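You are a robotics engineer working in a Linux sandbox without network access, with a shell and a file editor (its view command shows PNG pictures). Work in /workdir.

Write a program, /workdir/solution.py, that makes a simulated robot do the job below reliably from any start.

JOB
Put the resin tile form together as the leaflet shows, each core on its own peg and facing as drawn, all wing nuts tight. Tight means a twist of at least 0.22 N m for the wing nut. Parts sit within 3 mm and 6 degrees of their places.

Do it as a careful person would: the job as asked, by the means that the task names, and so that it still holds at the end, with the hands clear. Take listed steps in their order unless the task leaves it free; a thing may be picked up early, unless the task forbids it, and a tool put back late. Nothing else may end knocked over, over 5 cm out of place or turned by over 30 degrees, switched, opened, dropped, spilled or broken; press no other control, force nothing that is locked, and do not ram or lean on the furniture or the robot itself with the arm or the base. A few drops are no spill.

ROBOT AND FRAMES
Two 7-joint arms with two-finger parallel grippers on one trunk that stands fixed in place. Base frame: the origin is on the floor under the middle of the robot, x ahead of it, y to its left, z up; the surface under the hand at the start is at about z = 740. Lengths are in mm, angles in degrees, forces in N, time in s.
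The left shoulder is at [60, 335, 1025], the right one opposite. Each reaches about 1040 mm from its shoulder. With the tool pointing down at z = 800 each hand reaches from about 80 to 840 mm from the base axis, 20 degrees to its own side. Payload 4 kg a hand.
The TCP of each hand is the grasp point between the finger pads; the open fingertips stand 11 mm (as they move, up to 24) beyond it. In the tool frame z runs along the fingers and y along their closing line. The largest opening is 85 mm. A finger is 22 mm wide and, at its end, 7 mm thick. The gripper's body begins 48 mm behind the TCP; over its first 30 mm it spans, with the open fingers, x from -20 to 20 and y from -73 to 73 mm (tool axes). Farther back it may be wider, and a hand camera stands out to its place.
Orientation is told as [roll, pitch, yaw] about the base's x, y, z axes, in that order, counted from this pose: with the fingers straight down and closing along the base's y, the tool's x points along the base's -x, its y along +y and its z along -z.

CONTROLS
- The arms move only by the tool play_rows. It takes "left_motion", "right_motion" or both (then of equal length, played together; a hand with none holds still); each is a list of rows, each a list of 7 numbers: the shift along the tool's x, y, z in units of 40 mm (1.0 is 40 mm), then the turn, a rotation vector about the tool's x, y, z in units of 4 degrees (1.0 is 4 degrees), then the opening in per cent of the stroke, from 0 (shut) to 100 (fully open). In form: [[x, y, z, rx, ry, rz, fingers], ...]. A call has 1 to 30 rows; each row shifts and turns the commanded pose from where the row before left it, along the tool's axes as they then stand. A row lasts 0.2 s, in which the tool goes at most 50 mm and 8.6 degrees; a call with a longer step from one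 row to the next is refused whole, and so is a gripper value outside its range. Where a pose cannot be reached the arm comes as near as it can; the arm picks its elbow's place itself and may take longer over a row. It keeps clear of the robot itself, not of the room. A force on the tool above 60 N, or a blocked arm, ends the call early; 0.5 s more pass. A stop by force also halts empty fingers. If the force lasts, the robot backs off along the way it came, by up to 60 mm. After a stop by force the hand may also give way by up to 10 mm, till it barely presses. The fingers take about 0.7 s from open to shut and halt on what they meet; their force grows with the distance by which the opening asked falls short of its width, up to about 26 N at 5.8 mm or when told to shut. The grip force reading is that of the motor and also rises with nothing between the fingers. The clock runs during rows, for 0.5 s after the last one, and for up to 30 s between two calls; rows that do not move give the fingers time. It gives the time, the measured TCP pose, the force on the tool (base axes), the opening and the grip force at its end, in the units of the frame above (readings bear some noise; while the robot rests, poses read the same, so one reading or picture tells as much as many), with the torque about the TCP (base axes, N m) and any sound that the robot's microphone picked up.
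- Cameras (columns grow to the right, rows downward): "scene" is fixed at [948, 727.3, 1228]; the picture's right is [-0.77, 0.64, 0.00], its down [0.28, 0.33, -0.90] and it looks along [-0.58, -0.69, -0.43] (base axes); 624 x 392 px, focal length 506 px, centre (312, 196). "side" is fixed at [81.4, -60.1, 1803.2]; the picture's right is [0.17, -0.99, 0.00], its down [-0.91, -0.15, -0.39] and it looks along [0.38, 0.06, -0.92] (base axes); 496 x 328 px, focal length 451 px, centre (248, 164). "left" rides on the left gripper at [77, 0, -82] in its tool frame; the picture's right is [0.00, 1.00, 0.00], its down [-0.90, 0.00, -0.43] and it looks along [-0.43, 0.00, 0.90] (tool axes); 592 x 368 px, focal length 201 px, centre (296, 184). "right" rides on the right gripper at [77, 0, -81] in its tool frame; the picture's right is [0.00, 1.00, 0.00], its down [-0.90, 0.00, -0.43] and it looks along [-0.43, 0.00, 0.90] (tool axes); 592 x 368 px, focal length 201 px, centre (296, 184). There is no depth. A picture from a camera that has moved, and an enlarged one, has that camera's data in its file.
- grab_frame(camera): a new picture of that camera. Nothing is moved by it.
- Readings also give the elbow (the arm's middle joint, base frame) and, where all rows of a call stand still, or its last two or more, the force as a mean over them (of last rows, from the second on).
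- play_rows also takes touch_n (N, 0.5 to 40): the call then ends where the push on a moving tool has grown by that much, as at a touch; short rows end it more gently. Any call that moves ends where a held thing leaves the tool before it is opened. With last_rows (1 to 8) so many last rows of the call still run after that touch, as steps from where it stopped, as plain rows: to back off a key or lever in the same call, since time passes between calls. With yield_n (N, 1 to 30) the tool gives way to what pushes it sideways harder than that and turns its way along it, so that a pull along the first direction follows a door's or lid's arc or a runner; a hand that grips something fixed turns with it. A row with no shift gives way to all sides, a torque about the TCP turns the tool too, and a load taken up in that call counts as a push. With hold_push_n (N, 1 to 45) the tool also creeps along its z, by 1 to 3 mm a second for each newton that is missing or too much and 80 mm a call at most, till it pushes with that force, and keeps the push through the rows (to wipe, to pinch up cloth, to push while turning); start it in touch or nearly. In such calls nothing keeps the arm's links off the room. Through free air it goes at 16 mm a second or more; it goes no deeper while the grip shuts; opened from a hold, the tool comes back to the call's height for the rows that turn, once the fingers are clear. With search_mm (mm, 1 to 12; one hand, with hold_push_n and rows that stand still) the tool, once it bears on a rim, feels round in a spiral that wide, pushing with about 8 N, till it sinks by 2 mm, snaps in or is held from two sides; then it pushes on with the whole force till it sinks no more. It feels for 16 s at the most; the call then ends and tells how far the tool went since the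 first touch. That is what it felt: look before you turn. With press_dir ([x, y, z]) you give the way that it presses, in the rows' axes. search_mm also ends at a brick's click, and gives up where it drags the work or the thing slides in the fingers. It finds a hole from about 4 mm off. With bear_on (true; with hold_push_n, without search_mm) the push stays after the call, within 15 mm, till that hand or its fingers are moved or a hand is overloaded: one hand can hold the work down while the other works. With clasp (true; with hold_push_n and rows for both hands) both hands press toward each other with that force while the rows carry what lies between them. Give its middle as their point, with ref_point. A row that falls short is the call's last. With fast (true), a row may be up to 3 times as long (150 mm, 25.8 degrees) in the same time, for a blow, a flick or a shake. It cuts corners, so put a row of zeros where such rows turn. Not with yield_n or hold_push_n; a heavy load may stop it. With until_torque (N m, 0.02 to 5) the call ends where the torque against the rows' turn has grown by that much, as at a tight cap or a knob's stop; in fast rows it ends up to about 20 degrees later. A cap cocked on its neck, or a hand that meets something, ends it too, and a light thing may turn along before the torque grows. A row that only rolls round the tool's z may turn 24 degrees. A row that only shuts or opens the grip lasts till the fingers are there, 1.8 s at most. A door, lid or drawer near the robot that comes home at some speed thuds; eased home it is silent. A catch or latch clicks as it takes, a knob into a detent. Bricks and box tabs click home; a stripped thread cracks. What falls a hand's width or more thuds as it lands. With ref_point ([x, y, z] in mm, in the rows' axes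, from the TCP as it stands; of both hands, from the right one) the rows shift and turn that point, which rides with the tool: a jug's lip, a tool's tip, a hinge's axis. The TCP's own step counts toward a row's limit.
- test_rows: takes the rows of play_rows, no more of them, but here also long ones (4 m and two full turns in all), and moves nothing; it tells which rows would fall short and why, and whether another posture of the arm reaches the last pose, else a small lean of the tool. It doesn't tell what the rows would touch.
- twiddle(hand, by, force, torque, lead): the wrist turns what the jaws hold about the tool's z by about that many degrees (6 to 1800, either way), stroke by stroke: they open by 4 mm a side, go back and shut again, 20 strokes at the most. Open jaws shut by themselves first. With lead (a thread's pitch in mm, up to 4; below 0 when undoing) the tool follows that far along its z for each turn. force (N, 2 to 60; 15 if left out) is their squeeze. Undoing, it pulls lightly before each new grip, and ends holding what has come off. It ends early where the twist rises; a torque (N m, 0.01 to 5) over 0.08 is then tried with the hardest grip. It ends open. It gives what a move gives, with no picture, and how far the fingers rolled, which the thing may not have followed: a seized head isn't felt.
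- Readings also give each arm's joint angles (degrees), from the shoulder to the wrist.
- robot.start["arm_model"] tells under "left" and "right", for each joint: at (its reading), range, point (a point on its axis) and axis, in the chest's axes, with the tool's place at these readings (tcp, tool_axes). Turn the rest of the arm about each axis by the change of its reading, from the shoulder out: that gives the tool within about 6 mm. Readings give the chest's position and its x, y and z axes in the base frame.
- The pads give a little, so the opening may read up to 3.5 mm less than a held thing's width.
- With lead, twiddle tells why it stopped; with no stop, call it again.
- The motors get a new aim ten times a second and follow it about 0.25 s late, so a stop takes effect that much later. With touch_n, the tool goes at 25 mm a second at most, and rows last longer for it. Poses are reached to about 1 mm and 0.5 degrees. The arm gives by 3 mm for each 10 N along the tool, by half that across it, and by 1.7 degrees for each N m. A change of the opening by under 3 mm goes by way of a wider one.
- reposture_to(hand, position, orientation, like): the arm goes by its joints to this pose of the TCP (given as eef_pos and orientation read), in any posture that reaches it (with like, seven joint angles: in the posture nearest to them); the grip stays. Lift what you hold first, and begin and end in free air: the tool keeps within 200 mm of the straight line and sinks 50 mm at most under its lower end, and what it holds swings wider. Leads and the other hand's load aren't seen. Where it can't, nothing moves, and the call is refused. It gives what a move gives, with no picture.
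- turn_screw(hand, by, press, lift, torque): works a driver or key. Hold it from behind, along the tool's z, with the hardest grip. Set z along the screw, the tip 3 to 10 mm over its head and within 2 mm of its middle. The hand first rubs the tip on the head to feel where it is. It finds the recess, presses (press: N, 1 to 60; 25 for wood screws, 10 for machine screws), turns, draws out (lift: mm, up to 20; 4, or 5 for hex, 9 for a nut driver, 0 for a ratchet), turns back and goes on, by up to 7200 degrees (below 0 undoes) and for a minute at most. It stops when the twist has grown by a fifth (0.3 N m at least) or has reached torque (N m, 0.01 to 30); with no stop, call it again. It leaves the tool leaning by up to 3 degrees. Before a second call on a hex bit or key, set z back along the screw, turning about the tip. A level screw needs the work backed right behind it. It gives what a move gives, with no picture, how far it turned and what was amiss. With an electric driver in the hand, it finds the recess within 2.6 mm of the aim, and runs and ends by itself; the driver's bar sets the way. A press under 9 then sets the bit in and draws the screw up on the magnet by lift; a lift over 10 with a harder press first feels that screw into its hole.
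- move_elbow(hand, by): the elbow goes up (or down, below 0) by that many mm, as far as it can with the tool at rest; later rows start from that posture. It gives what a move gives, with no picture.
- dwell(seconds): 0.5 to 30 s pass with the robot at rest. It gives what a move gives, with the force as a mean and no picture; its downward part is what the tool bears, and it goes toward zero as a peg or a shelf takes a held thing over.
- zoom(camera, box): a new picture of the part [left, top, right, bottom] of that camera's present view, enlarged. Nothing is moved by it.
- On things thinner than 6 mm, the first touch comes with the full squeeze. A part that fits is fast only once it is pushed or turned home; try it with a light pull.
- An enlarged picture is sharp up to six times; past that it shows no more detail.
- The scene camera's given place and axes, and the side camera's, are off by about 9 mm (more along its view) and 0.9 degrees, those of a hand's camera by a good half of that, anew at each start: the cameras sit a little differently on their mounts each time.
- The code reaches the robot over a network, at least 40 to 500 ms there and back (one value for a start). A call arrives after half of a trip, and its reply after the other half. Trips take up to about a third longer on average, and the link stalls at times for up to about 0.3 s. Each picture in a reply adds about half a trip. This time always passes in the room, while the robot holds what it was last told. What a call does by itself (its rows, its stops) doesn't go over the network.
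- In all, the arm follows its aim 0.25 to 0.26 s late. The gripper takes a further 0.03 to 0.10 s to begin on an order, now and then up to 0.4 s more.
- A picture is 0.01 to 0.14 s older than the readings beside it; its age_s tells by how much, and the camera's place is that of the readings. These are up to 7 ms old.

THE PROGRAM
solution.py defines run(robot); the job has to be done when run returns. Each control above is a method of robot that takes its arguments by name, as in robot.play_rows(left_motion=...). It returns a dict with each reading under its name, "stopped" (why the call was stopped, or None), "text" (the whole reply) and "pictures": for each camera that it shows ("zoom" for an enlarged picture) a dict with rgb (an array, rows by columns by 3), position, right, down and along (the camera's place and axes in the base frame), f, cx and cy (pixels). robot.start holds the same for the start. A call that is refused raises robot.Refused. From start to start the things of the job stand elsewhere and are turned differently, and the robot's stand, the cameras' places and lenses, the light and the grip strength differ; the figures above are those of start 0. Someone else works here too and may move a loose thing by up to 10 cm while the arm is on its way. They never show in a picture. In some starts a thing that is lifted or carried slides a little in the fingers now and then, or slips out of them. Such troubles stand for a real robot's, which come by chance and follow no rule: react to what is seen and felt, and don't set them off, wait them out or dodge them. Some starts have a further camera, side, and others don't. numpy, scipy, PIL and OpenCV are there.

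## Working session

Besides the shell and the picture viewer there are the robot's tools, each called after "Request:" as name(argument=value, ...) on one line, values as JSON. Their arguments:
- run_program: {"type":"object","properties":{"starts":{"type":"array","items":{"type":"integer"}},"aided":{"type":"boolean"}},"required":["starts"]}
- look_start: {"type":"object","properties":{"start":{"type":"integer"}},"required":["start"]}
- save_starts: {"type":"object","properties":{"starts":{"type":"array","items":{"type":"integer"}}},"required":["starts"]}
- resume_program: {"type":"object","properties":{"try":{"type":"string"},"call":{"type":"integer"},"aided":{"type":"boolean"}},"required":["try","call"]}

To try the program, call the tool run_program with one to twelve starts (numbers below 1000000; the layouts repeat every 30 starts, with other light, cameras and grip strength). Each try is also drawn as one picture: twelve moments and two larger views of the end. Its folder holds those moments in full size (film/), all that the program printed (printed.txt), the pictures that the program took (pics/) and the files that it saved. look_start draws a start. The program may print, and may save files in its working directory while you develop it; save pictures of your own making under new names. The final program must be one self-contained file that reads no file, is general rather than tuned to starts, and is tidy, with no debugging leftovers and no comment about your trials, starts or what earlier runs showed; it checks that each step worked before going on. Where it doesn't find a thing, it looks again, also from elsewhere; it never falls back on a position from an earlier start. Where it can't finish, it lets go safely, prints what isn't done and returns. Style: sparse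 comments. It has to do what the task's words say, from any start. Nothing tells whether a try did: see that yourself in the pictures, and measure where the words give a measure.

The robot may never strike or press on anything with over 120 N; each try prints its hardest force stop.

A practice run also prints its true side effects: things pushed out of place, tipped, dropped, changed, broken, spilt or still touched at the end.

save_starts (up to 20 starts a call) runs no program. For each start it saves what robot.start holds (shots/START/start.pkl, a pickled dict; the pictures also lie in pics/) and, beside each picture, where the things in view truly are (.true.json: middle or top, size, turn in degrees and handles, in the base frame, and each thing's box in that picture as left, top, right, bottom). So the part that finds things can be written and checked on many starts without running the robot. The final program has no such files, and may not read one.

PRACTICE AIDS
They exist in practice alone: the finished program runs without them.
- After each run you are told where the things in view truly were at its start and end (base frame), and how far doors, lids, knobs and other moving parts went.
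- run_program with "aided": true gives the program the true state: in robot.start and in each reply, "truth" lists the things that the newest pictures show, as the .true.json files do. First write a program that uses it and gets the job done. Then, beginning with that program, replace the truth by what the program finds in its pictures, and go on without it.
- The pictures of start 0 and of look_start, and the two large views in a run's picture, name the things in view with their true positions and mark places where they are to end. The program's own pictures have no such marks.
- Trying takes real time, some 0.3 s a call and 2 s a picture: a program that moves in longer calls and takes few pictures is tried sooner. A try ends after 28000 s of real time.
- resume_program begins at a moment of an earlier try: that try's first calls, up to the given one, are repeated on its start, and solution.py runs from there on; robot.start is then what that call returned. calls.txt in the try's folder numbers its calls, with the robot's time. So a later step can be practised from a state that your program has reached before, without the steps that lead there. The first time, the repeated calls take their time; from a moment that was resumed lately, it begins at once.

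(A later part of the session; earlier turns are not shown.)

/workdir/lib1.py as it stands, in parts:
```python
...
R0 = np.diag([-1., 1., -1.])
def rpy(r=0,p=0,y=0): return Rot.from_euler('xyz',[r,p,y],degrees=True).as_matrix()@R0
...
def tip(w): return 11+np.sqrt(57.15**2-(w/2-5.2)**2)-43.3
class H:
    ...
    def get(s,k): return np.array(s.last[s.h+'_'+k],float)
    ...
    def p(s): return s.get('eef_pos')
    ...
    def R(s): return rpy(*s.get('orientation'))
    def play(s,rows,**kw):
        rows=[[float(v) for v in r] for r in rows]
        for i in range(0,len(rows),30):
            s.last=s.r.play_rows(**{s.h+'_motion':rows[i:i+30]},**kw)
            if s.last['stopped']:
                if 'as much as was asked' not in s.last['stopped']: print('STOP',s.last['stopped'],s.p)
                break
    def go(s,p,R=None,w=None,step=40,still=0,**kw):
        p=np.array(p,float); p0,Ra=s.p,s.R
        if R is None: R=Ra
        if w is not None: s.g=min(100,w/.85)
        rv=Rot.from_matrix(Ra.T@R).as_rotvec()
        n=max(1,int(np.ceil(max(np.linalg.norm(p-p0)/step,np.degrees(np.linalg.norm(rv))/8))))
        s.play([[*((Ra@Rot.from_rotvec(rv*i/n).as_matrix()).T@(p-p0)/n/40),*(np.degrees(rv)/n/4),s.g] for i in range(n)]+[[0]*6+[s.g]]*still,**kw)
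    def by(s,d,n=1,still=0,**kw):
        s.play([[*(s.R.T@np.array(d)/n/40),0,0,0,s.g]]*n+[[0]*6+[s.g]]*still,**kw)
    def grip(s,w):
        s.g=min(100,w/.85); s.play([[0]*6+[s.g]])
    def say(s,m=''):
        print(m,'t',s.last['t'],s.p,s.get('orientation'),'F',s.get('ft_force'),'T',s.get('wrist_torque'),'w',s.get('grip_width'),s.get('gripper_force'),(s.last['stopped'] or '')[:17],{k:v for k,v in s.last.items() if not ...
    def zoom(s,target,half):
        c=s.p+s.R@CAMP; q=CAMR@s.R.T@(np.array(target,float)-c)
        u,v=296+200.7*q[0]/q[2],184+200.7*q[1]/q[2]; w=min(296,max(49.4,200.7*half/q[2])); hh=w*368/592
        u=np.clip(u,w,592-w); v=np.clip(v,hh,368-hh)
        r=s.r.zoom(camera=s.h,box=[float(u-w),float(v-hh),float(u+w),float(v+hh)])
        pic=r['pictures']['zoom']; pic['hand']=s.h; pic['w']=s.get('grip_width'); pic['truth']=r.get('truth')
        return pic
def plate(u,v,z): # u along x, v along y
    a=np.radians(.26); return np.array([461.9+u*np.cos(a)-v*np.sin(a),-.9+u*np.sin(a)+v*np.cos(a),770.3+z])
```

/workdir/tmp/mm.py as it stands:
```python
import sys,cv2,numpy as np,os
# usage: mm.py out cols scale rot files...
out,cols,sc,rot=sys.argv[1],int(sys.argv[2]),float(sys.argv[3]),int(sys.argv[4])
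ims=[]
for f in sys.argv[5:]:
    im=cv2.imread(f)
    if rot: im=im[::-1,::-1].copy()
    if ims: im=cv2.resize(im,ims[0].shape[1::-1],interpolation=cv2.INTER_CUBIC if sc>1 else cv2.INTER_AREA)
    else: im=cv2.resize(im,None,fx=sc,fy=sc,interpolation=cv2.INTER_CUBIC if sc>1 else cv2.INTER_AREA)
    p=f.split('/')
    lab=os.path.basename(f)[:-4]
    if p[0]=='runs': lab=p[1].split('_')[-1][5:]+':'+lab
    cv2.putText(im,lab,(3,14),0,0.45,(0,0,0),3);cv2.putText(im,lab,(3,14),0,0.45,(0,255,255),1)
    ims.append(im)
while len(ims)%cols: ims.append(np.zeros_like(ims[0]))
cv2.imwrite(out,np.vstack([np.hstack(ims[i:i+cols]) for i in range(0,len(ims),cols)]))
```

View /workdir/tmp/a.png

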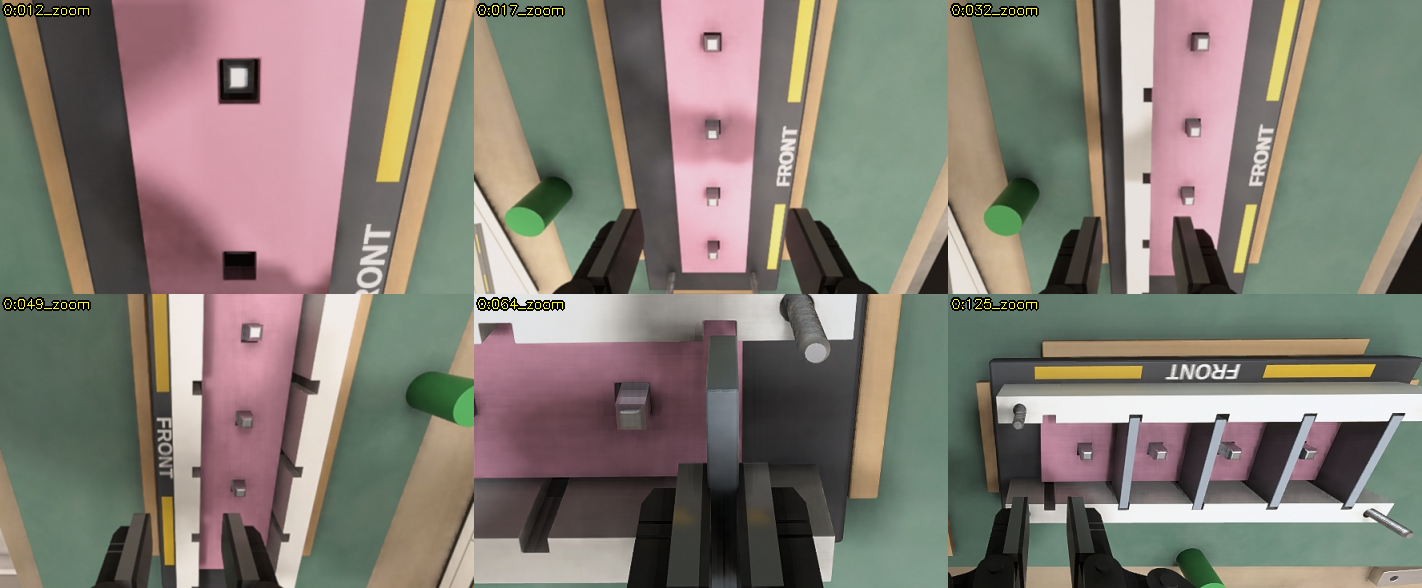

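```bash
cd /workdir; cat lib1.py > solution.py; cat >> solution.py <<'E'
def run(robot):
    robot.start=robot.dwell(seconds=.5)
    L=H(robot,'left'); Rh=H(robot,'right'); h=Rh; h.g=30
    for nm,c,gy,py,v,w,down in (('red',[427.4,-457.8,760],162-270,-180,75,23.4,0),('green',[590,36.2,775],0,0,25,26,0),('yellow',[620,-302.8,760],128+45-180,-45,-25,22,0),('blue',[306.1,-271.8,775],-19,0,-75,27.5,0)):
        c=np.array(c); z=c[2]+20-12+tip(w); R=rpy(0,0,gy); sh=R@[0,0,0]
        if nm=='red': sh=2.9*np.array([np.cos(np.radians(162)),np.sin(np.radians(162)),0])
        h.go([*c[:2],900],R,w=w+18); h.go([*(c+sh)[:2],z+16],R); h.go([*(c+sh)[:2],z],R,touch_n=5); h.grip(0); h.say(nm+' shut')
        off=R.T@(h.p-c); off[1]=(R.T@sh)[1]
        h.by([0,0,100],4); R=rpy(0,0,py+.26); off=R@off
        h.go(plate(0,v,100)+off,R); h.go(plate(0,v,44)+off,R); h.go(plate(0,v,44)+off,R); print(h.p-plate(0,v,44)-off)
        h.zoom(plate(0,v,40),55)
        h.by([0,0,-19],6,touch_n=6); e=h.p-plate(0,v,28)-off; print('in',e)
        if e[2]>3:
            h.play([[0,0,0,0,0,-1.5,0]]*15,hold_push_n=5); h.say('turned');  print(h.p-plate(0,v,28)-off)
        h.grip(w+12); h.by([0,0,60],2)
    h.go([420,-350,950],rpy(0,0,-45))
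    h=L; c=np.array([620.85,294.5,745]); R=rpy(0,0,96.6); z=741+tip(22)
    h.go([*c[:2],900],R,w=42); h.go([*c[:2],z+16],R); h.go([*c[:2],z],R,touch_n=5); h.grip(0); h.say('bar shut')
    off=R.T@(h.p-c); off[1]=0; h.by([0,0,130],4); R=rpy(0,0,.26); off=R@off
    h.go(plate(0,117,100)+off,R); h.go(plate(0,117,66)+off,R); h.go(plate(0,117,66)+off,R); h.zoom(plate(0,117,60),70)
    h.by([0,0,-31],8,touch_n=8); print('bar',h.p-plate(0,117,39)-off); h.grip(30); h.by([0,0,60],2); h.go([420,350,950],rpy(0,0,45))
    h=Rh; c=np.array([325.2,-457.9,740]); R=rpy(0,0,-52); z=742+tip(14)
    h.go([*c[:2],900],R,w=30); h.go([*c[:2],z+20],R); h.go([*c[:2],z],R,touch_n=5); h.grip(0); h.say('nut shut')
    off=R.T@(h.p-c); off[1]=0; h.by([0,0,130],4); h.zoom(h.p+[0,0,-15],30); R=rpy(0,0,0); off=R@off
    h.go(plate(-36,117,100)+off,R); h.go(plate(-36,117,61)+off,R); h.go(plate(-36,117,61)+off,R); h.zoom(plate(-36,117,60),30); print(h.p-plate(-36,117,61)-off)
    h.by([0,0,-12],6,touch_n=4); h.say('on stud'); print('nut',h.p-plate(-36,117,0)-off); h.zoom(plate(-36,117,60),30)
    for i in range(3):
        h.last=robot.twiddle(hand='right',by=720,force=15,torque=.3,lead=1.0); h.say('tw'); print(h.last['text'][:0],h.last['stopped'],'nut',h.p-plate(-36,117,0)-off,h.last['right_joint angles']); h.zoom(plate(-36,117,55),30)
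E
```

```text
(no output)
```

Request:
resume_program(try="008_start0", call=100)

```text
start 0: the program ran to its end; ended at 465 s after 84 calls; force stops 1, the hardest at 60 N; side effects: none; picture: runs/009_start0/film.png
truly, at the start (base frame, mm): floor liner middle [442.0, 315.0, 766.0], turned 0.0 degrees; grooved wall middle [442.0, 195.0, 772.0], turned 0.0 degrees; clamp bar middle [354.0, 425.0, 758.0], turned 61.0 degrees; grooved wall middle [442.0, 247.0, 772.0], turned 0.0 degrees; clamp bar middle [620.0, 294.0, 745.0], turned 6.0 degrees; divider middle [537.0, -205.0, 768.0], turned -90.0 degrees; divider middle [537.0, -247.0, 768.0], turned -90.0 degrees; divider middle [537.0, -289.0, 768.0], turned -90.0 degrees; divider middle [537.0, -331.0, 768.0], turned -90.0 degrees; divider middle [537.0, -373.0, 768.0], turned -90.0 degrees; red triangle core middle [424.0, -456.0, 760.0], turned 162.0 degrees; green round core middle [590.0, 37.0, 775.0], turned -147.0 degrees; yellow diamond core middle [620.0, -302.0, 760.0], turned 128.0 degrees; blue cross core middle [306.0, -271.0, 775.0], turned -19.0 degrees; wing nut middle [325.0, -457.0, 749.0], turned -52.0 degrees; wing nut middle [525.0, -439.0, 746.0], turned -152.0 degrees
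truly, at the end (base frame, mm): floor liner middle [462.0, 1.0, 774.0], turned 90.0 degrees; grooved wall middle [492.0, 2.0, 795.0], turned 87.0 degrees; clamp bar middle [354.0, 425.0, 758.0], turned 61.0 degrees; grooved wall middle [442.0, 247.0, 772.0], turned 0.0 degrees; clamp bar middle [620.0, 294.0, 745.0], turned 6.0 degrees; divider middle [513.0, -149.0, 777.0], turned -89.0 degrees; divider middle [537.0, -245.0, 768.0], turned -90.0 degrees; divider middle [537.0, -289.0, 768.0], turned -90.0 degrees; divider middle [537.0, -331.0, 768.0], turned -90.0 degrees; divider middle [537.0, -373.0, 768.0], turned -90.0 degrees; red triangle core middle [458.0, 76.0, 798.0], turned -180.0 degrees; green round core middle [462.0, 26.0, 798.0], turned -82.0 degrees; yellow diamond core middle [463.0, -24.0, 798.0], turned 90.0 degrees; blue cross core middle [462.0, -74.0, 798.0], turned 11.0 degrees; wing nut middle [426.0, 118.0, 828.0], turned -131.0 degrees; wing nut middle [525.0, -439.0, 746.0], turned -152.0 degrees
stops so far': 1}
[-1.54 -0.7   9.3 ]
green shut t 214.4 [590.2  36.1 807.2] [0.1 0.3 0.3] F [ 0.4 -0.7  0.1] T [-0.01  0.02  0.03] w 25.4 25.5  {'stops so far': 1}
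[ 0.21  0.5  -0.2 ]
in [-0.29  1.   10.4 ]
STOP stopped in row 15 (right hand): the force on the tool passed its limit at 60 N (the readings are from after the stop); the commanded pose is now the measured one [460.4  25.9 829.8]
turned t 225.7 [460.4  25.9 829.8] [-0.4  0.3 85.8] F [-0.9 -0.2  2.8] T [-0.08 -0.14 -0.05] w 26.5 25.5 stopped in row 15 {'stops so far': '2, the hardest at 60 N'}
[-1.59  1.8  -0.7 ]
yellow shut t 235.0 [ 620.2 -302.2  792.1] [-0.2 -0.3 -7.2] F [ 0.  -0.3 -0.2] T [-0.01  0.    0.02] w 22.1 25.7  {'stops so far': '2, the hardest at 60 N'}
[-0.8   0.39  0.5 ]
in [-0.1   0.39 -0.3 ]
blue shut t 252.2 [ 305.9 -271.3  807.6] [  0.    0.2 -19.3] F [0.4 0.1 0.4] T [ 0.01 -0.02  0.  ] w 27.8 25.9  {'stops so far': '2, the hardest at 60 N'}
[ 0.01 -0.1   0.7 ]
in [-0.09  0.5   5.8 ]
turned t 263.7 [462.1 -74.5 835.8] [ 0.1 -0.1 88.5] F [-2.2  3.5  4.4] T [ 0.   -0.04 -0.12] w 30.8 25.5  {'stops so far': '2, the hardest at 60 N'}
[0.21 1.4  4.9 ]
bar shut t 278.6 [621.3 293.9 776.9] [ 0.3 -0.1 96.6] F [0.2 1.4 0.3] T [ 0.02  0.01 -0.01] w 0.2 20.1  {'stops so far': '2, the hardest at 60 N'}
bar [ 0.08 -0.3  -4.3 ]
nut shut t 300.1 [ 325.4 -457.9  766.8] [  0.1   0.1 -51.8] F [ 0.4 -0.2 -0.1] T [ 0.01 -0.01 -0.04] w 14.2 25.9  {'stops so far': '2, the hardest at 60 N'}
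[ 0.31 -0.84 -0.6 ]
on stud t 310.1 [426.5 116.  853.8] [-0.1  0.   0.3] F [-1.  -0.2  0.7] T [ 0.02  0.01 -0.01] w 14.2 25.8 stopped in row 4  {'stops so far': '2, the hardest at 60 N'}
nut [ 1.01  0.06 56.7 ]
tw t 339.3 [425.8 118.3 853.6] [   0.3    0.1 -130.4] F [-0.1  0.8  0.9] T [ 0.08 -0.05 -0.01] w 3.6 22.5 the grip shut on  {'stops so far': '2, the hardest at 60 N', 'fingers rolled': 310.0, 'strokes': 2}
 the grip shut on nothing nut [ 0.31  2.36 56.5 ] [34.6, 50.8, -33.0, 72.1, 28.0, 64.9, -20.0]
tw t 394.4 [425.7 117.8 852.5] [ 0.2  0.  49.5] F [1.  0.4 0. ] T [-0.02  0.02  0.02] w 13.0 0.1  {'stops so far': '2, the hardest at 60 N', 'fingers rolled': 720.0, 'strokes': 5}
 None nut [ 0.21  1.86 55.4 ] [66.2, 48.5, 30.7, 73.9, -25.3, 64.3, -163.6]
tw t 465.1 [425.9 118.  852.7] [ 0.4 -0.3 48.7] F [ 1.  -0.1 -0.1] T [-0.04 -0.02 -0.04] w 13.0 0.0  {'stops so far': '2, the hardest at 60 N', 'fingers rolled': 720.0, 'strokes': 5}
 None nut [ 0.41  2.06 55.6 ] [66.9, 48.6, 32.3, 74.3, -26.9, 64.3, -163.2]
```

```bash
cd /workdir; D=$(ls -d runs/009*); P=$D/pics; python3 tmp/mm.py tmp/a.png 4 .75 0 $(ls $P/*zoom.png | tail -11); head -12 $D/printed.txt; tail -1 $D/calls.txt
```

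```text
red shut t 191.6 [ 425.2 -457.3  793.3] [   0.1   -0.3 -107.9] F [-0.2  0.1 -0.5] T [0.   0.04 0.02] w 23.3 26.0  {'stops so far': 1}
[ 0.46 -0.3   0.8 ]
in [ 0.56 -1.   10.6 ]
turned t 204.0 [459.8  76.3 840.9] [  0.   -0.3 -89.8] F [-2.  -1.   3.3] T [-0.04  0.19  0.02] w 23.3 26.0  {'stops so far': 1}
[-1.54 -0.7   9.3 ]
green shut t 214.4 [590.2  36.1 807.2] [0.1 0.3 0.3] F [ 0.4 -0.7  0.1] T [-0.01  0.02  0.03] w 25.4 25.5  {'stops so far': 1}
[ 0.21  0.5  -0.2 ]
in [-0.29  1.   10.4 ]
STOP stopped in row 15 (right hand): the force on the tool passed its limit at 60 N (the readings are from after the stop); the commanded pose is now the measured one [460.4  25.9 829.8]
turned t 225.7 [460.4  25.9 829.8] [-0.4  0.3 85.8] F [-0.9 -0.2  2.8] T [-0.08 -0.14 -0.05] w 26.5 25.5 stopped in row 15 {'stops so far': '2, the hardest at 60 N'}
[-1.59  1.8  -0.7 ]
yellow shut t 235.0 [ 620.2 -302.2  792.1] [-0.2 -0.3 -7.2] F [ 0.  -0.3 -0.2] T [-0.01  0.    0.02] w 22.1 25.7  {'stops so far': '2, the hardest at 60 N'}
184 465.3 s zoom
```

View /workdir/tmp/a.png

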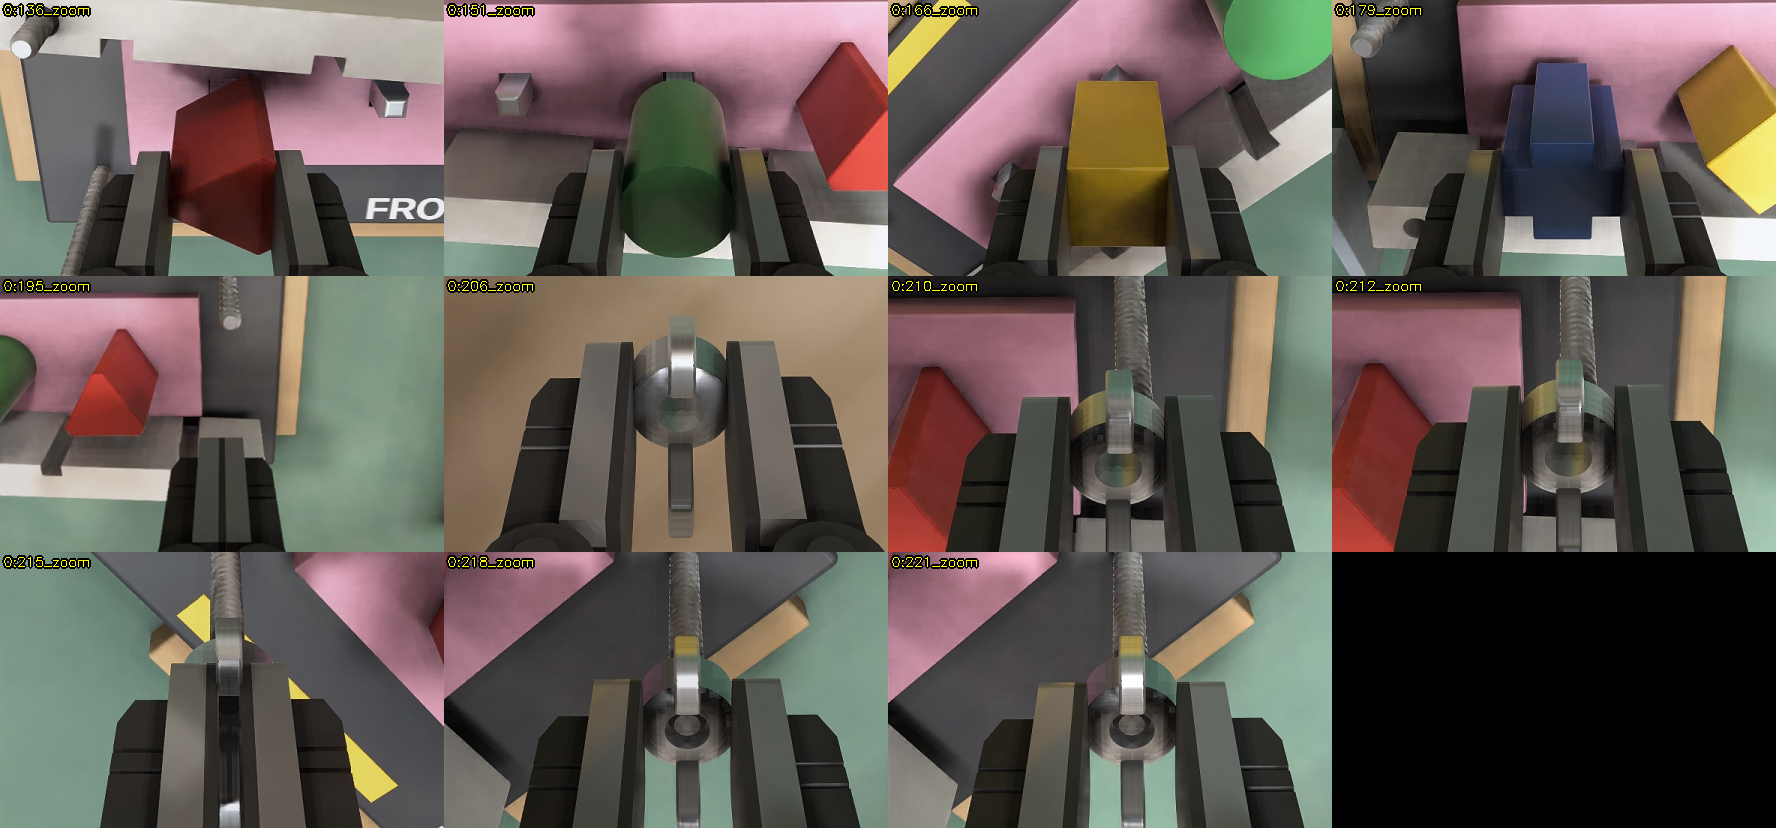

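```bash
cd /workdir; cat lib1.py > solution.py; cat >> solution.py <<'E'
def run(robot):
    t0=time.time(); print('clock',t0)
    L=H(robot,'left'); Rh=H(robot,'right'); Rh.go([400,-450,1000]); pics=[]
    for rows in ([[0,0,0,0,0,0,100]],[[-15,0,0,0,0,0,100]],[[0,0,0,0,0,40,100],[0,0,1,0,0,0,100]]):
        r=robot.test_rows(left_motion=rows); print({k:v for k,v in r.items() if k!='text'})
    sc=robot.start['pictures']['scene']; P=np.array([480,250,1000.]); d=sc['position']-P; az=np.degrees(np.arctan2(d[1],d[0])); el=np.degrees(np.arctan2(d[2],np.hypot(d[0],d[1])))
    def shot(half,z):
        q=np.array([sc['right'],sc['down'],sc['along']])@(L.p+L.R@[0,0,z]-sc['position']); u,v=sc['cx']+sc['f']*q[0]/q[2],sc['cy']+sc['f']*q[1]/q[2]; w=sc['f']*half/q[2]
        try: p=robot.zoom(camera='scene',box=[float(max(0,u-w*1.6)),float(max(0,v-w)),float(min(624,u+w*1.6)),float(min(392,v+w))])['pictures']['zoom']
        except Exception as e: print(e); return
        p['tcp']=(L.p,L.R); p['w']=L.get('grip_width'); pics.append(p)
    T=Rot.from_rotvec(np.radians(el)*np.array([np.sin(np.radians(az)),-np.cos(np.radians(az)),0])).as_matrix()
    P=np.array([480,250,900.])
    for w in (85,45,14):
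        L.go(P,T@rpy(0,0,(az%180)),w=w,still=3); shot(70,-40)
    L.go(P,T@rpy(0,0,(az%180)+90),still=3); shot(70,-40); shot(150,-120)
    pickle.dump(pics,open('grip.pkl','wb'))
    L.go([442,194,900],rpy())
    for y,side in ((194,1),(246,-1)):
        L.go([442,y,900],rpy(),w=36); z=789-20+tip(16)
        L.go([442,y,z+25],rpy()); L.go([442,y,z],rpy(),touch_n=5); L.grip(0)
        off=L.p-[442,y,772]; off[1]=0
        L.by([0,0,110],4,still=3)
        yaw=90 if side==1 else 270
        o=rpy(0,0,yaw)@R0@off; R=rpy(0,0,yaw+.26)
        if side<0: L.go(plate(0,100,110)+o,rpy(0,0,135))
        L.go(plate(36*side,0,110)+o,R); L.go(plate(36*side,0,77)+o,R); L.go(plate(36*side,0,77)+o,R)
        L.by([0,0,-64],10,touch_n=10); L.say('wall in'); L.grip(30); L.by([0,0,70],2)
        if side<0: L.go(plate(0,100,150),rpy(0,0,135))
    h=L; c=np.array([620.85,294.5,745]); R=rpy(0,0,96.6); z=741+tip(22)
    h.go([*c[:2],900],R,w=42); h.go([*c[:2],z+16],R); h.go([*c[:2],z],R,touch_n=5); h.grip(0); h.say('bar shut')
    off=R.T@(h.p-c); off[1]=0; h.by([0,0,130],4); R=rpy(0,0,.26); off=R@off
    h.go(plate(0,117,100)+off,R); h.go(plate(0,117,66)+off,R); h.go(plate(0,117,66)+off,R); h.zoom(plate(0,117,60),70)
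    h.by([0,0,-31],8,touch_n=8); print('bar',h.p-plate(0,117,39)-off); h.grip(30); h.by([0,0,60],2); h.go([420,350,950],rpy(0,0,45))
    h=Rh; c=np.array([325.2,-457.9,740]); R=rpy(0,0,-52); z=742+tip(14)
    h.go([*c[:2],900],R,w=30); h.go([*c[:2],z+20],R); h.go([*c[:2],z],R,touch_n=5); h.grip(0); h.say('nut shut')
    off=R.T@(h.p-c); off[1]=0; h.by([0,0,130],4); R=rpy(0,0,0); off=R@off; S=plate(-36,117,0)
    h.go(S+[0,0,100]+off,R); h.go(S+[0,0,61]+off,R); h.go(S+[0,0,61]+off,R)
    h.by([0,0,-12],6,touch_n=4); print('nut',h.p-S-off); h.zoom(S+[0,0,60],30)
    for i in range(2):
        h.play([[0,0,0,0,0,5.625,0]]*8,hold_push_n=4); h.say('turn'); print('nut',h.p-S-off)
        h.grip(44); h.play([[0,0,0,0,0,-5.625,h.g]]*8+[[0]*6+[h.g]]); h.grip(0); h.say('regrip')
    for i in range(26):
        h.play([[0,0,.5/8/40,0,0,5.625,0]]*8,until_torque=.3); h.say('turn')
        if h.last['stopped']: print(h.last['stopped']); break
        g=44/.85
        h.play([[0]*6+[g]]+[[0,0,0,0,0,-5.625,g]]*8+[[0]*6+[g]]+[[0]*7])
        if i%6==0: h.zoom(S+[0,0,55],30)
    h.last=robot.dwell(seconds=.5); h.say('dwell'); h.zoom(S+[0,0,55],30)
    print('clock',time.time()-t0)
E
```

```text
(no output)
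```

Request:
run_program(starts=[30,60])

```text
start 30: the program ran to its end; ended at 172 s after 83 calls; force stops 0; side effects: gm wall1 is still touched; picture: runs/010_start30/film.png
truly, at the start (base frame, mm): floor liner middle [442.0, 315.0, 766.0], turned 0.0 degrees; grooved wall middle [442.0, 195.0, 772.0], turned 0.0 degrees; clamp bar middle [354.0, 425.0, 758.0], turned 61.0 degrees; grooved wall middle [442.0, 247.0, 772.0], turned 0.0 degrees; clamp bar middle [620.0, 294.0, 745.0], turned 6.0 degrees; divider middle [537.0, -205.0, 768.0], turned -90.0 degrees; divider middle [537.0, -247.0, 768.0], turned -90.0 degrees; divider middle [537.0, -289.0, 768.0], turned -90.0 degrees; divider middle [537.0, -331.0, 768.0], turned -90.0 degrees; divider middle [537.0, -373.0, 768.0], turned -90.0 degrees; red triangle core middle [424.0, -456.0, 760.0], turned 162.0 degrees; green round core middle [590.0, 37.0, 775.0], turned -147.0 degrees; yellow diamond core middle [620.0, -302.0, 760.0], turned 128.0 degrees; blue cross core middle [306.0, -271.0, 775.0], turned -19.0 degrees; wing nut middle [325.0, -457.0, 749.0], turned -52.0 degrees; wing nut middle [525.0, -439.0, 746.0], turned -152.0 degrees
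truly, at the end (base frame, mm): floor liner middle [442.0, 315.0, 766.0], turned 0.0 degrees; grooved wall middle [463.0, 122.0, 788.0], turned 33.0 degrees; clamp bar middle [354.0, 425.0, 758.0], turned 61.0 degrees; grooved wall middle [427.0, -1.0, 818.0], turned -90.0 degrees; clamp bar middle [620.0, 294.0, 745.0], turned 6.0 degrees; divider middle [537.0, -205.0, 768.0], turned -90.0 degrees; divider middle [537.0, -247.0, 768.0], turned -90.0 degrees; divider middle [537.0, -289.0, 768.0], turned -90.0 degrees; divider middle [537.0, -331.0, 768.0], turned -90.0 degrees; divider middle [537.0, -373.0, 768.0], turned -90.0 degrees; red triangle core middle [424.0, -456.0, 760.0], turned 162.0 degrees; green round core middle [590.0, 37.0, 775.0], turned -147.0 degrees; yellow diamond core middle [620.0, -302.0, 760.0], turned 128.0 degrees; blue cross core middle [306.0, -271.0, 775.0], turned -19.0 degrees; wing nut middle [275.0, -465.0, 749.0], turned -54.0 degrees; wing nut middle [304.0, -369.0, 764.0], turned 0.0 degrees
3919072
{'stopped': None, 'every row is in reach': '', 'pictures': {}}
{'stopped': None, 'left hand would fall short': 'row 1 (row 1: joint 4 at its end (1 is at the shoulder); short by 405.0 mm and 0.0 degrees; no clear posture reaches the last pose from here)', 'pictures': {}}
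{'stopped': None, 'left hand would fall short': 'row 1, 2 (row 1: joint 6, 7 at its end (1 is at the shoulder); short by 1.0 mm and 89.0 degrees; another posture of the arm reaches the last pose)', 'pictures': {}}
wall in t 36.6 [460.8 123.6 837.7] [-0.6  0.1 33.5] F [ 0.2 -0.6 -1.6] T [ 0.02 -0.01  0.01] w 16.1 31.3  
wall in t 58.9 [425.5  -2.9 866.5] [  0.4  -0.3 -89.9] F [ 0.2 -0.1  0.1] T [ 0.02 -0.01 -0.05] w 15.9 30.6 stopped in row 3  
bar shut t 71.7 [621.6 294.7 776.7] [-0.2 -0.2 97. ] F [ 0.3  0.7 -0.2] T [-0.01  0.03 -0.03] w 0.0 23.3  
bar [ 0.22  0.6  -4.1 ]
nut shut t 94.4 [ 325.2 -457.6  766.6] [ -0.1  -0.3 -51.9] F [-0.3 -0.4  0.1] T [-0.01 -0.01  0.02] w 0.1 23.7  
nut [ 0.07  0.66 65.5 ]
turn t 108.9 [425.5 116.5 862.1] [ -0.3  -0.1 179.7] F [-0.8  0.2  3.3] T [ 0.01  0.02 -0.03] w 0.1 23.7  
nut [ 0.37  0.56 65.2 ]
regrip t 115.4 [424.9 119.  863.8] [0.5 0.  0. ] F [-0.5  1.7  4.5] T [0.08 0.03 0.01] w 0.0 25.2  
turn t 120.8 [426.4 116.8 861.9] [ -0.4  -0.1 179.9] F [-0.9  0.   3.9] T [0.02 0.04 0.01] w 0.0 21.2  
nut [ 1.27  0.86 65.  ]
regrip t 128.1 [425.6 119.5 864.1] [ 0.6  0.2 -0.1] F [0.1 1.6 4.6] T [ 0.07  0.05 -0.03] w 0.0 23.8  
turn t 131.1 [426.8 117.2 861.8] [ -0.4   0.  179.8] F [ 0.3 -0.7  2.6] T [-0.04  0.03 -0.01] w 0.0 21.7  
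turn t 139.2 [427.2 117.4 861.9] [ -0.5  -0.1 179.8] F [ 0.3 -0.8  4.7] T [-0.02  0.   -0.04] w 0.0 21.8  
turn t 147.7 [425.6 117.1 861.8] [  -0.2   -0.1 -179.9] F [-1.2  0.   8.2] T [-0.03  0.05  0.  ] w 0.0 21.8  
turn t 156.3 [425.9 117.4 861.8] [  -0.2   -0.2 -179.7] F [-1.4 -0.2  9.5] T [0.02 0.07 0.06] w 0.0 20.9  
turn t 165.5 [417.3 120.3 855.6] [  -0.4   -1.4 -179.2] F [-9.2  3.8  1.3] T [0.16 0.19 0.05] w 0.0 20.4  
STOP stopped in row 5 (right hand): the torque grew by the amount asked; the commanded pose is now the measured one [419.6 137.5 860.9]
turn t 170.6 [419.6 137.5 860.9] [  1.9  -3.  106.7] F [-2.8  6.1 -2. ] T [ 0.02 -0.03 -0.02] w 0.0 20.0 stopped in row 5  
stopped in row 5 (right hand): the torque grew by the amount asked; the commanded pose is now the measured one
dwell t 171.8 [419.6 137.5 860.8] [  2.   -2.9 106.5] F [-3.9  7.2 -2.7] T [ 0.18  0.08 -0.05] w 0.0 21.4  
clock 178.82103061676025

start 60: the program ran to its end; ended at 202 s after 94 calls; force stops 0; side effects: gm nut0 is still touched; picture: runs/010_start60/film.png
truly, at the start (base frame, mm): floor liner middle [442.0, 315.0, 766.0], turned 0.0 degrees; grooved wall middle [442.0, 195.0, 772.0], turned 0.0 degrees; clamp bar middle [354.0, 425.0, 758.0], turned 61.0 degrees; grooved wall middle [442.0, 247.0, 772.0], turned 0.0 degrees; clamp bar middle [620.0, 294.0, 745.0], turned 6.0 degrees; divider middle [537.0, -205.0, 768.0], turned -90.0 degrees; divider middle [537.0, -247.0, 768.0], turned -90.0 degrees; divider middle [537.0, -289.0, 768.0], turned -90.0 degrees; divider middle [537.0, -331.0, 768.0], turned -90.0 degrees; divider middle [537.0, -373.0, 768.0], turned -90.0 degrees; red triangle core middle [424.0, -456.0, 760.0], turned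 162.0 degrees; green round core middle [590.0, 37.0, 775.0], turned -147.0 degrees; yellow diamond core middle [620.0, -302.0, 760.0], turned 128.0 degrees; blue cross core middle [306.0, -271.0, 775.0], turned -19.0 degrees; wing nut middle [325.0, -457.0, 749.0], turned -52.0 degrees; wing nut middle [525.0, -439.0, 746.0], turned -152.0 degrees
truly, at the end (base frame, mm): floor liner middle [442.0, 315.0, 766.0], turned 0.0 degrees; grooved wall middle [499.0, -2.0, 787.0], turned 90.0 degrees; clamp bar middle [354.0, 425.0, 758.0], turned 61.0 degrees; grooved wall middle [427.0, -1.0, 787.0], turned -90.0 degrees; clamp bar middle [620.0, 294.0, 745.0], turned 6.0 degrees; divider middle [537.0, -205.0, 768.0], turned -90.0 degrees; divider middle [537.0, -247.0, 768.0], turned -90.0 degrees; divider middle [537.0, -289.0, 768.0], turned -90.0 degrees; divider middle [537.0, -331.0, 768.0], turned -90.0 degrees; divider middle [537.0, -373.0, 768.0], turned -90.0 degrees; red triangle core middle [424.0, -456.0, 760.0], turned 162.0 degrees; green round core middle [590.0, 37.0, 775.0], turned -147.0 degrees; yellow diamond core middle [620.0, -302.0, 760.0], turned 128.0 degrees; blue cross core middle [306.0, -271.0, 775.0], turned -19.0 degrees; wing nut middle [427.0, 116.0, 823.0], turned -33.0 degrees; wing nut middle [525.0, -439.0, 746.0], turned -152.0 degrees
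.6] [-0.3 -0.2 90.1] F [-1.7  1.1  5.4] T [ 0.    0.08 -0.02] w 15.9 23.6  
wall in t 57.3 [426.5  -0.9 809. ] [ -0.1   0.2 -89.6] F [-0.5  3.8  5.9] T [ 0.12  0.07 -0.01] w 16.0 24.5  
bar shut t 70.2 [620.  295.5 776.8] [ 0.  -0.6 96.8] F [ 0.2 -0.2  0.1] T [-0.03  0.02  0.  ] w 0.0 19.5  
bar [-1.46 -0.   -5.5 ]
nut shut t 89.2 [ 327.3 -458.2  765.3] [  0.2  -0.2 -52.2] F [-0.2 -1.1  0.2] T [ 0.01 -0.01  0.  ] w 14.5 23.6  
nut [ 0.6   0.16 55.8 ]
turn t 103.2 [424.3 117.1 844.6] [  -0.2   -0.7 -179.9] F [-3.2  0.5  2.8] T [0.   0.07 0.02] w 14.5 24.3  
nut [-2.6   1.16 49.  ]
regrip t 109.7 [427.9 116.6 843.3] [0.2 0.3 0. ] F [1.2 2.7 0.3] T [0.03 0.01 0.02] w 14.5 23.9  
turn t 115.0 [425.4 116.8 842.3] [   0.    -0.5 -180. ] F [-4.1  0.8  3.3] T [0.01 0.09 0.03] w 14.5 23.6  
nut [-1.5   0.86 46.7 ]
regrip t 121.6 [428.  116.  840.4] [ 0.3  0.2 -0.1] F [-0.5  3.3  0.7] T [0.06 0.02 0.  ] w 14.5 23.1  
turn t 124.4 [425.6 116.6 839.6] [ -0.1  -0.4 179.6] F [-4.6 -1.9 -0.2] T [-0.01  0.04  0.03] w 14.5 24.2  
turn t 133.0 [425.4 116.5 839.4] [ -0.2  -0.4 179.8] F [-3.9 -1.5  0.4] T [0.   0.05 0.03] w 14.5 24.1  
turn t 140.8 [425.7 116.7 838.5] [ -0.4  -0.4 179.8] F [-3.2 -1.7  0. ] T [-0.01  0.08  0.  ] w 14.5 23.3  
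turn t 148.2 [426.5 116.3 837.4] [  -0.2   -0.3 -180. ] F [-2.4 -3.   0.2] T [0.06 0.02 0.  ] w 14.5 23.5  
turn t 155.4 [426.1 116.5 836.9] [ -0.3  -0.5 179.8] F [-4.1 -1.8 -0.9] T [-0.01  0.11  0.03] w 14.5 23.9  
turn t 163.1 [426.9 116.3 836.1] [ -0.3  -0.2 179.9] F [-1.9 -0.8  0.8] T [0.06 0.08 0.02] w 14.5 23.7  
turn t 170.3 [425.9 116.6 835.5] [ -0.1  -0.3 179.6] F [-5.1 -2.9  0.3] T [-0.01  0.13 -0.01] w 14.5 23.4  
turn t 178.8 [426.1 116.3 834.3] [ -0.2  -0.2 179.6] F [-4.5 -3.1 -0.9] T [0.02 0.09 0.02] w 14.7 23.8  
turn t 187.1 [427.  116.4 834.1] [  -0.3   -0.4 -179.9] F [-2.   1.3  0.1] T [0.03 0.07 0.01] w 14.5 23.6  
turn t 194.5 [425.9 116.3 832.4] [  -0.3   -0.4 -179.9] F [-2.8 -0.8  0.1] T [ 0.05  0.04 -0.01] w 14.5 23.6  
STOP stopped in row 4 (right hand): the torque grew by the amount asked; the commanded pose is now the measured one [427.2 116.1 832.4]
turn t 201.0 [427.2 116.1 832.4] [ -0.3   0.2 -59.3] F [-0.4  1.   0.3] T [-0.06 -0.01  0.24] w 15.1 23.8 stopped in row 4  
stopped in row 4 (right hand): the torque grew by the amount asked; the commanded pose is now the measured one
dwell t 202.1 [427.2 116.1 832.4] [ -0.4   0.2 -59.6] F [-0.2  0.5 -1. ] T [-0.03  0.02  0.26] w 15.1 23.8  
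clock 267.9334542751312
```

```bash
cd /workdir; ls runs; for d in runs/01[01]*; do head -18 $d/printed.txt | cut -c1-600; done
```

```text
003_start0
004_start0
005_start0
006_start0
007_start0
008_start0
009_start0
010_start30
010_start60
clock 1797869101.3919072
{'stopped': None, 'every row is in reach': '', 'pictures': {}}
{'stopped': None, 'left hand would fall short': 'row 1 (row 1: joint 4 at its end (1 is at the shoulder); short by 405.0 mm and 0.0 degrees; no clear posture reaches the last pose from here)', 'pictures': {}}
{'stopped': None, 'left hand would fall short': 'row 1, 2 (row 1: joint 6, 7 at its end (1 is at the shoulder); short by 1.0 mm and 89.0 degrees; another posture of the arm reaches the last pose)', 'pictures': {}}
wall in t 36.6 [460.8 123.6 837.7] [-0.6  0.1 33.5] F [ 0.2 -0.6 -1.6] T [ 0.02 -0.01  0.01] w 16.1 31.3  
wall in t 58.9 [425.5  -2.9 866.5] [  0.4  -0.3 -89.9] F [ 0.2 -0.1  0.1] T [ 0.02 -0.01 -0.05] w 15.9 30.6 stopped in row 3  
bar shut t 71.7 [621.6 294.7 776.7] [-0.2 -0.2 97. ] F [ 0.3  0.7 -0.2] T [-0.01  0.03 -0.03] w 0.0 23.3  
bar [ 0.22  0.6  -4.1 ]
nut shut t 94.4 [ 325.2 -457.6  766.6] [ -0.1  -0.3 -51.9] F [-0.3 -0.4  0.1] T [-0.01 -0.01  0.02] w 0.1 23.7  
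nut [ 0.07  0.66 65.5 ]
turn t 108.9 [425.5 116.5 862.1] [ -0.3  -0.1 179.7] F [-0.8  0.2  3.3] T [ 0.01  0.02 -0.03] w 0.1 23.7  
nut [ 0.37  0.56 65.2 ]
regrip t 115.4 [424.9 119.  863.8] [0.5 0.  0. ] F [-0.5  1.7  4.5] T [0.08 0.03 0.01] w 0.0 25.2  
turn t 120.8 [426.4 116.8 861.9] [ -0.4  -0.1 179.9] F [-0.9  0.   3.9] T [0.02 0.04 0.01] w 0.0 21.2  
nut [ 1.27  0.86 65.  ]
regrip t 128.1 [425.6 119.5 864.1] [ 0.6  0.2 -0.1] F [0.1 1.6 4.6] T [ 0.07  0.05 -0.03] w 0.0 23.8  
turn t 131.1 [426.8 117.2 861.8] [ -0.4   0.  179.8] F [ 0.3 -0.7  2.6] T [-0.04  0.03 -0.01] w 0.0 21.7  
turn t 139.2 [427.2 117.4 861.9] [ -0.5  -0.1 179.8] F [ 0.3 -0.8  4.7] T [-0.02  0.   -0.04] w 0.0 21.8  
clock 1797869101.3904436
{'stopped': None, 'every row is in reach': '', 'pictures': {}}
{'stopped': None, 'left hand would fall short': 'row 1 (row 1: joint 4 at its end (1 is at the shoulder); short by 379.0 mm and 0.0 degrees; no clear posture reaches the last pose from here)', 'pictures': {}}
{'stopped': None, 'left hand would fall short': 'row 1, 2 (row 1: joint 6, 7 at its end (1 is at the shoulder); short by 2.0 mm and 76.0 degrees; another posture of the arm reaches the last pose)', 'pictures': {}}
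wall in t 32.9 [497.5  -0.8 808.6] [-0.3 -0.2 90.1] F [-1.7  1.1  5.4] T [ 0.    0.08 -0.02] w 15.9 23.6  
wall in t 57.3 [426.5  -0.9 809. ] [ -0.1   0.2 -89.6] F [-0.5  3.8  5.9] T [ 0.12  0.07 -0.01] w 16.0 24.5  
bar shut t 70.2 [620.  295.5 776.8] [ 0.  -0.6 96.8] F [ 0.2 -0.2  0.1] T [-0.03  0.02  0.  ] w 0.0 19.5  
bar [-1.46 -0.   -5.5 ]
nut shut t 89.2 [ 327.3 -458.2  765.3] [  0.2  -0.2 -52.2] F [-0.2 -1.1  0.2] T [ 0.01 -0.01  0.  ] w 14.5 23.6  
nut [ 0.6   0.16 55.8 ]
turn t 103.2 [424.3 117.1 844.6] [  -0.2   -0.7 -179.9] F [-3.2  0.5  2.8] T [0.   0.07 0.02] w 14.5 24.3  
nut [-2.6   1.16 49.  ]
regrip t 109.7 [427.9 116.6 843.3] [0.2 0.3 0. ] F [1.2 2.7 0.3] T [0.03 0.01 0.02] w 14.5 23.9  
turn t 115.0 [425.4 116.8 842.3] [   0.    -0.5 -180. ] F [-4.1  0.8  3.3] T [0.01 0.09 0.03] w 14.5 23.6  
nut [-1.5   0.86 46.7 ]
regrip t 121.6 [428.  116.  840.4] [ 0.3  0.2 -0.1] F [-0.5  3.3  0.7] T [0.06 0.02 0.  ] w 14.5 23.1  
turn t 124.4 [425.6 116.6 839.6] [ -0.1  -0.4 179.6] F [-4.6 -1.9 -0.2] T [-0.01  0.04  0.03] w 14.5 24.2  
turn t 133.0 [425.4 116.5 839.4] [ -0.2  -0.4 179.8] F [-3.9 -1.5  0.4] T [0.   0.05 0.03] w 14.5 24.1  
```

```bash
cd /workdir; cat > tmp/gr.py <<'E'
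import pickle,numpy as np,cv2,glob
pics=pickle.load(open('runs/010_start60/grip.pkl','rb'))
ims=[]
for i,p in enumerate(pics):
    P,R=p['tcp']; A=np.array([p['right'],p['down'],p['along']]); ax=1 if i<3 else 0
    s=4 if i<4 else 1.6
    u,v=np.meshgrid((np.arange(640)-320)/s,(np.arange(600)-(440 if i<4 else 520))/s)
    X=P+u[...,None]*R[:,ax]+v[...,None]*R[:,2]; q=(X-p['position'])@A.T
    im=cv2.remap(p['rgb'][:,:,::-1].copy(),(q[...,0]/q[...,2]*p['f']+p['cx']-.5).astype('f4'),(q[...,1]/q[...,2]*p['f']+p['cy']-.5).astype('f4'),cv2.INTER_CUBIC)
    im=(255*(im/255.)**.6).astype(np.uint8)
    st=10 if i<4 else 50
    for k in range(-400,400,st):
        x=int(320+k*s); y=int((440 if i<4 else 520)+k*s)
        cv2.line(im,(x,0),(x,600),(0,0,255) if k==0 else (255,200,0),1); cv2.line(im,(0,y),(640,y),(0,0,255) if k==0 else (255,200,0),1)
    cv2.putText(im,'w=%.1f'%p['w'],(5,20),0,.7,(0,255,255),2); ims.append(im)
z=sorted(glob.glob('runs/010_start60/pics/*zoom.png'))[-4:]
ims.append(cv2.resize(np.vstack([np.hstack([cv2.imread(f) for f in z[k:k+2]]) for k in (0,2)]),(640,600)))
cv2.imwrite('tmp/a.png',np.vstack([np.hstack(ims[:3]),np.hstack(ims[3:6])]))
E
python3 tmp/gr.py
```

```text
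(no output)
```

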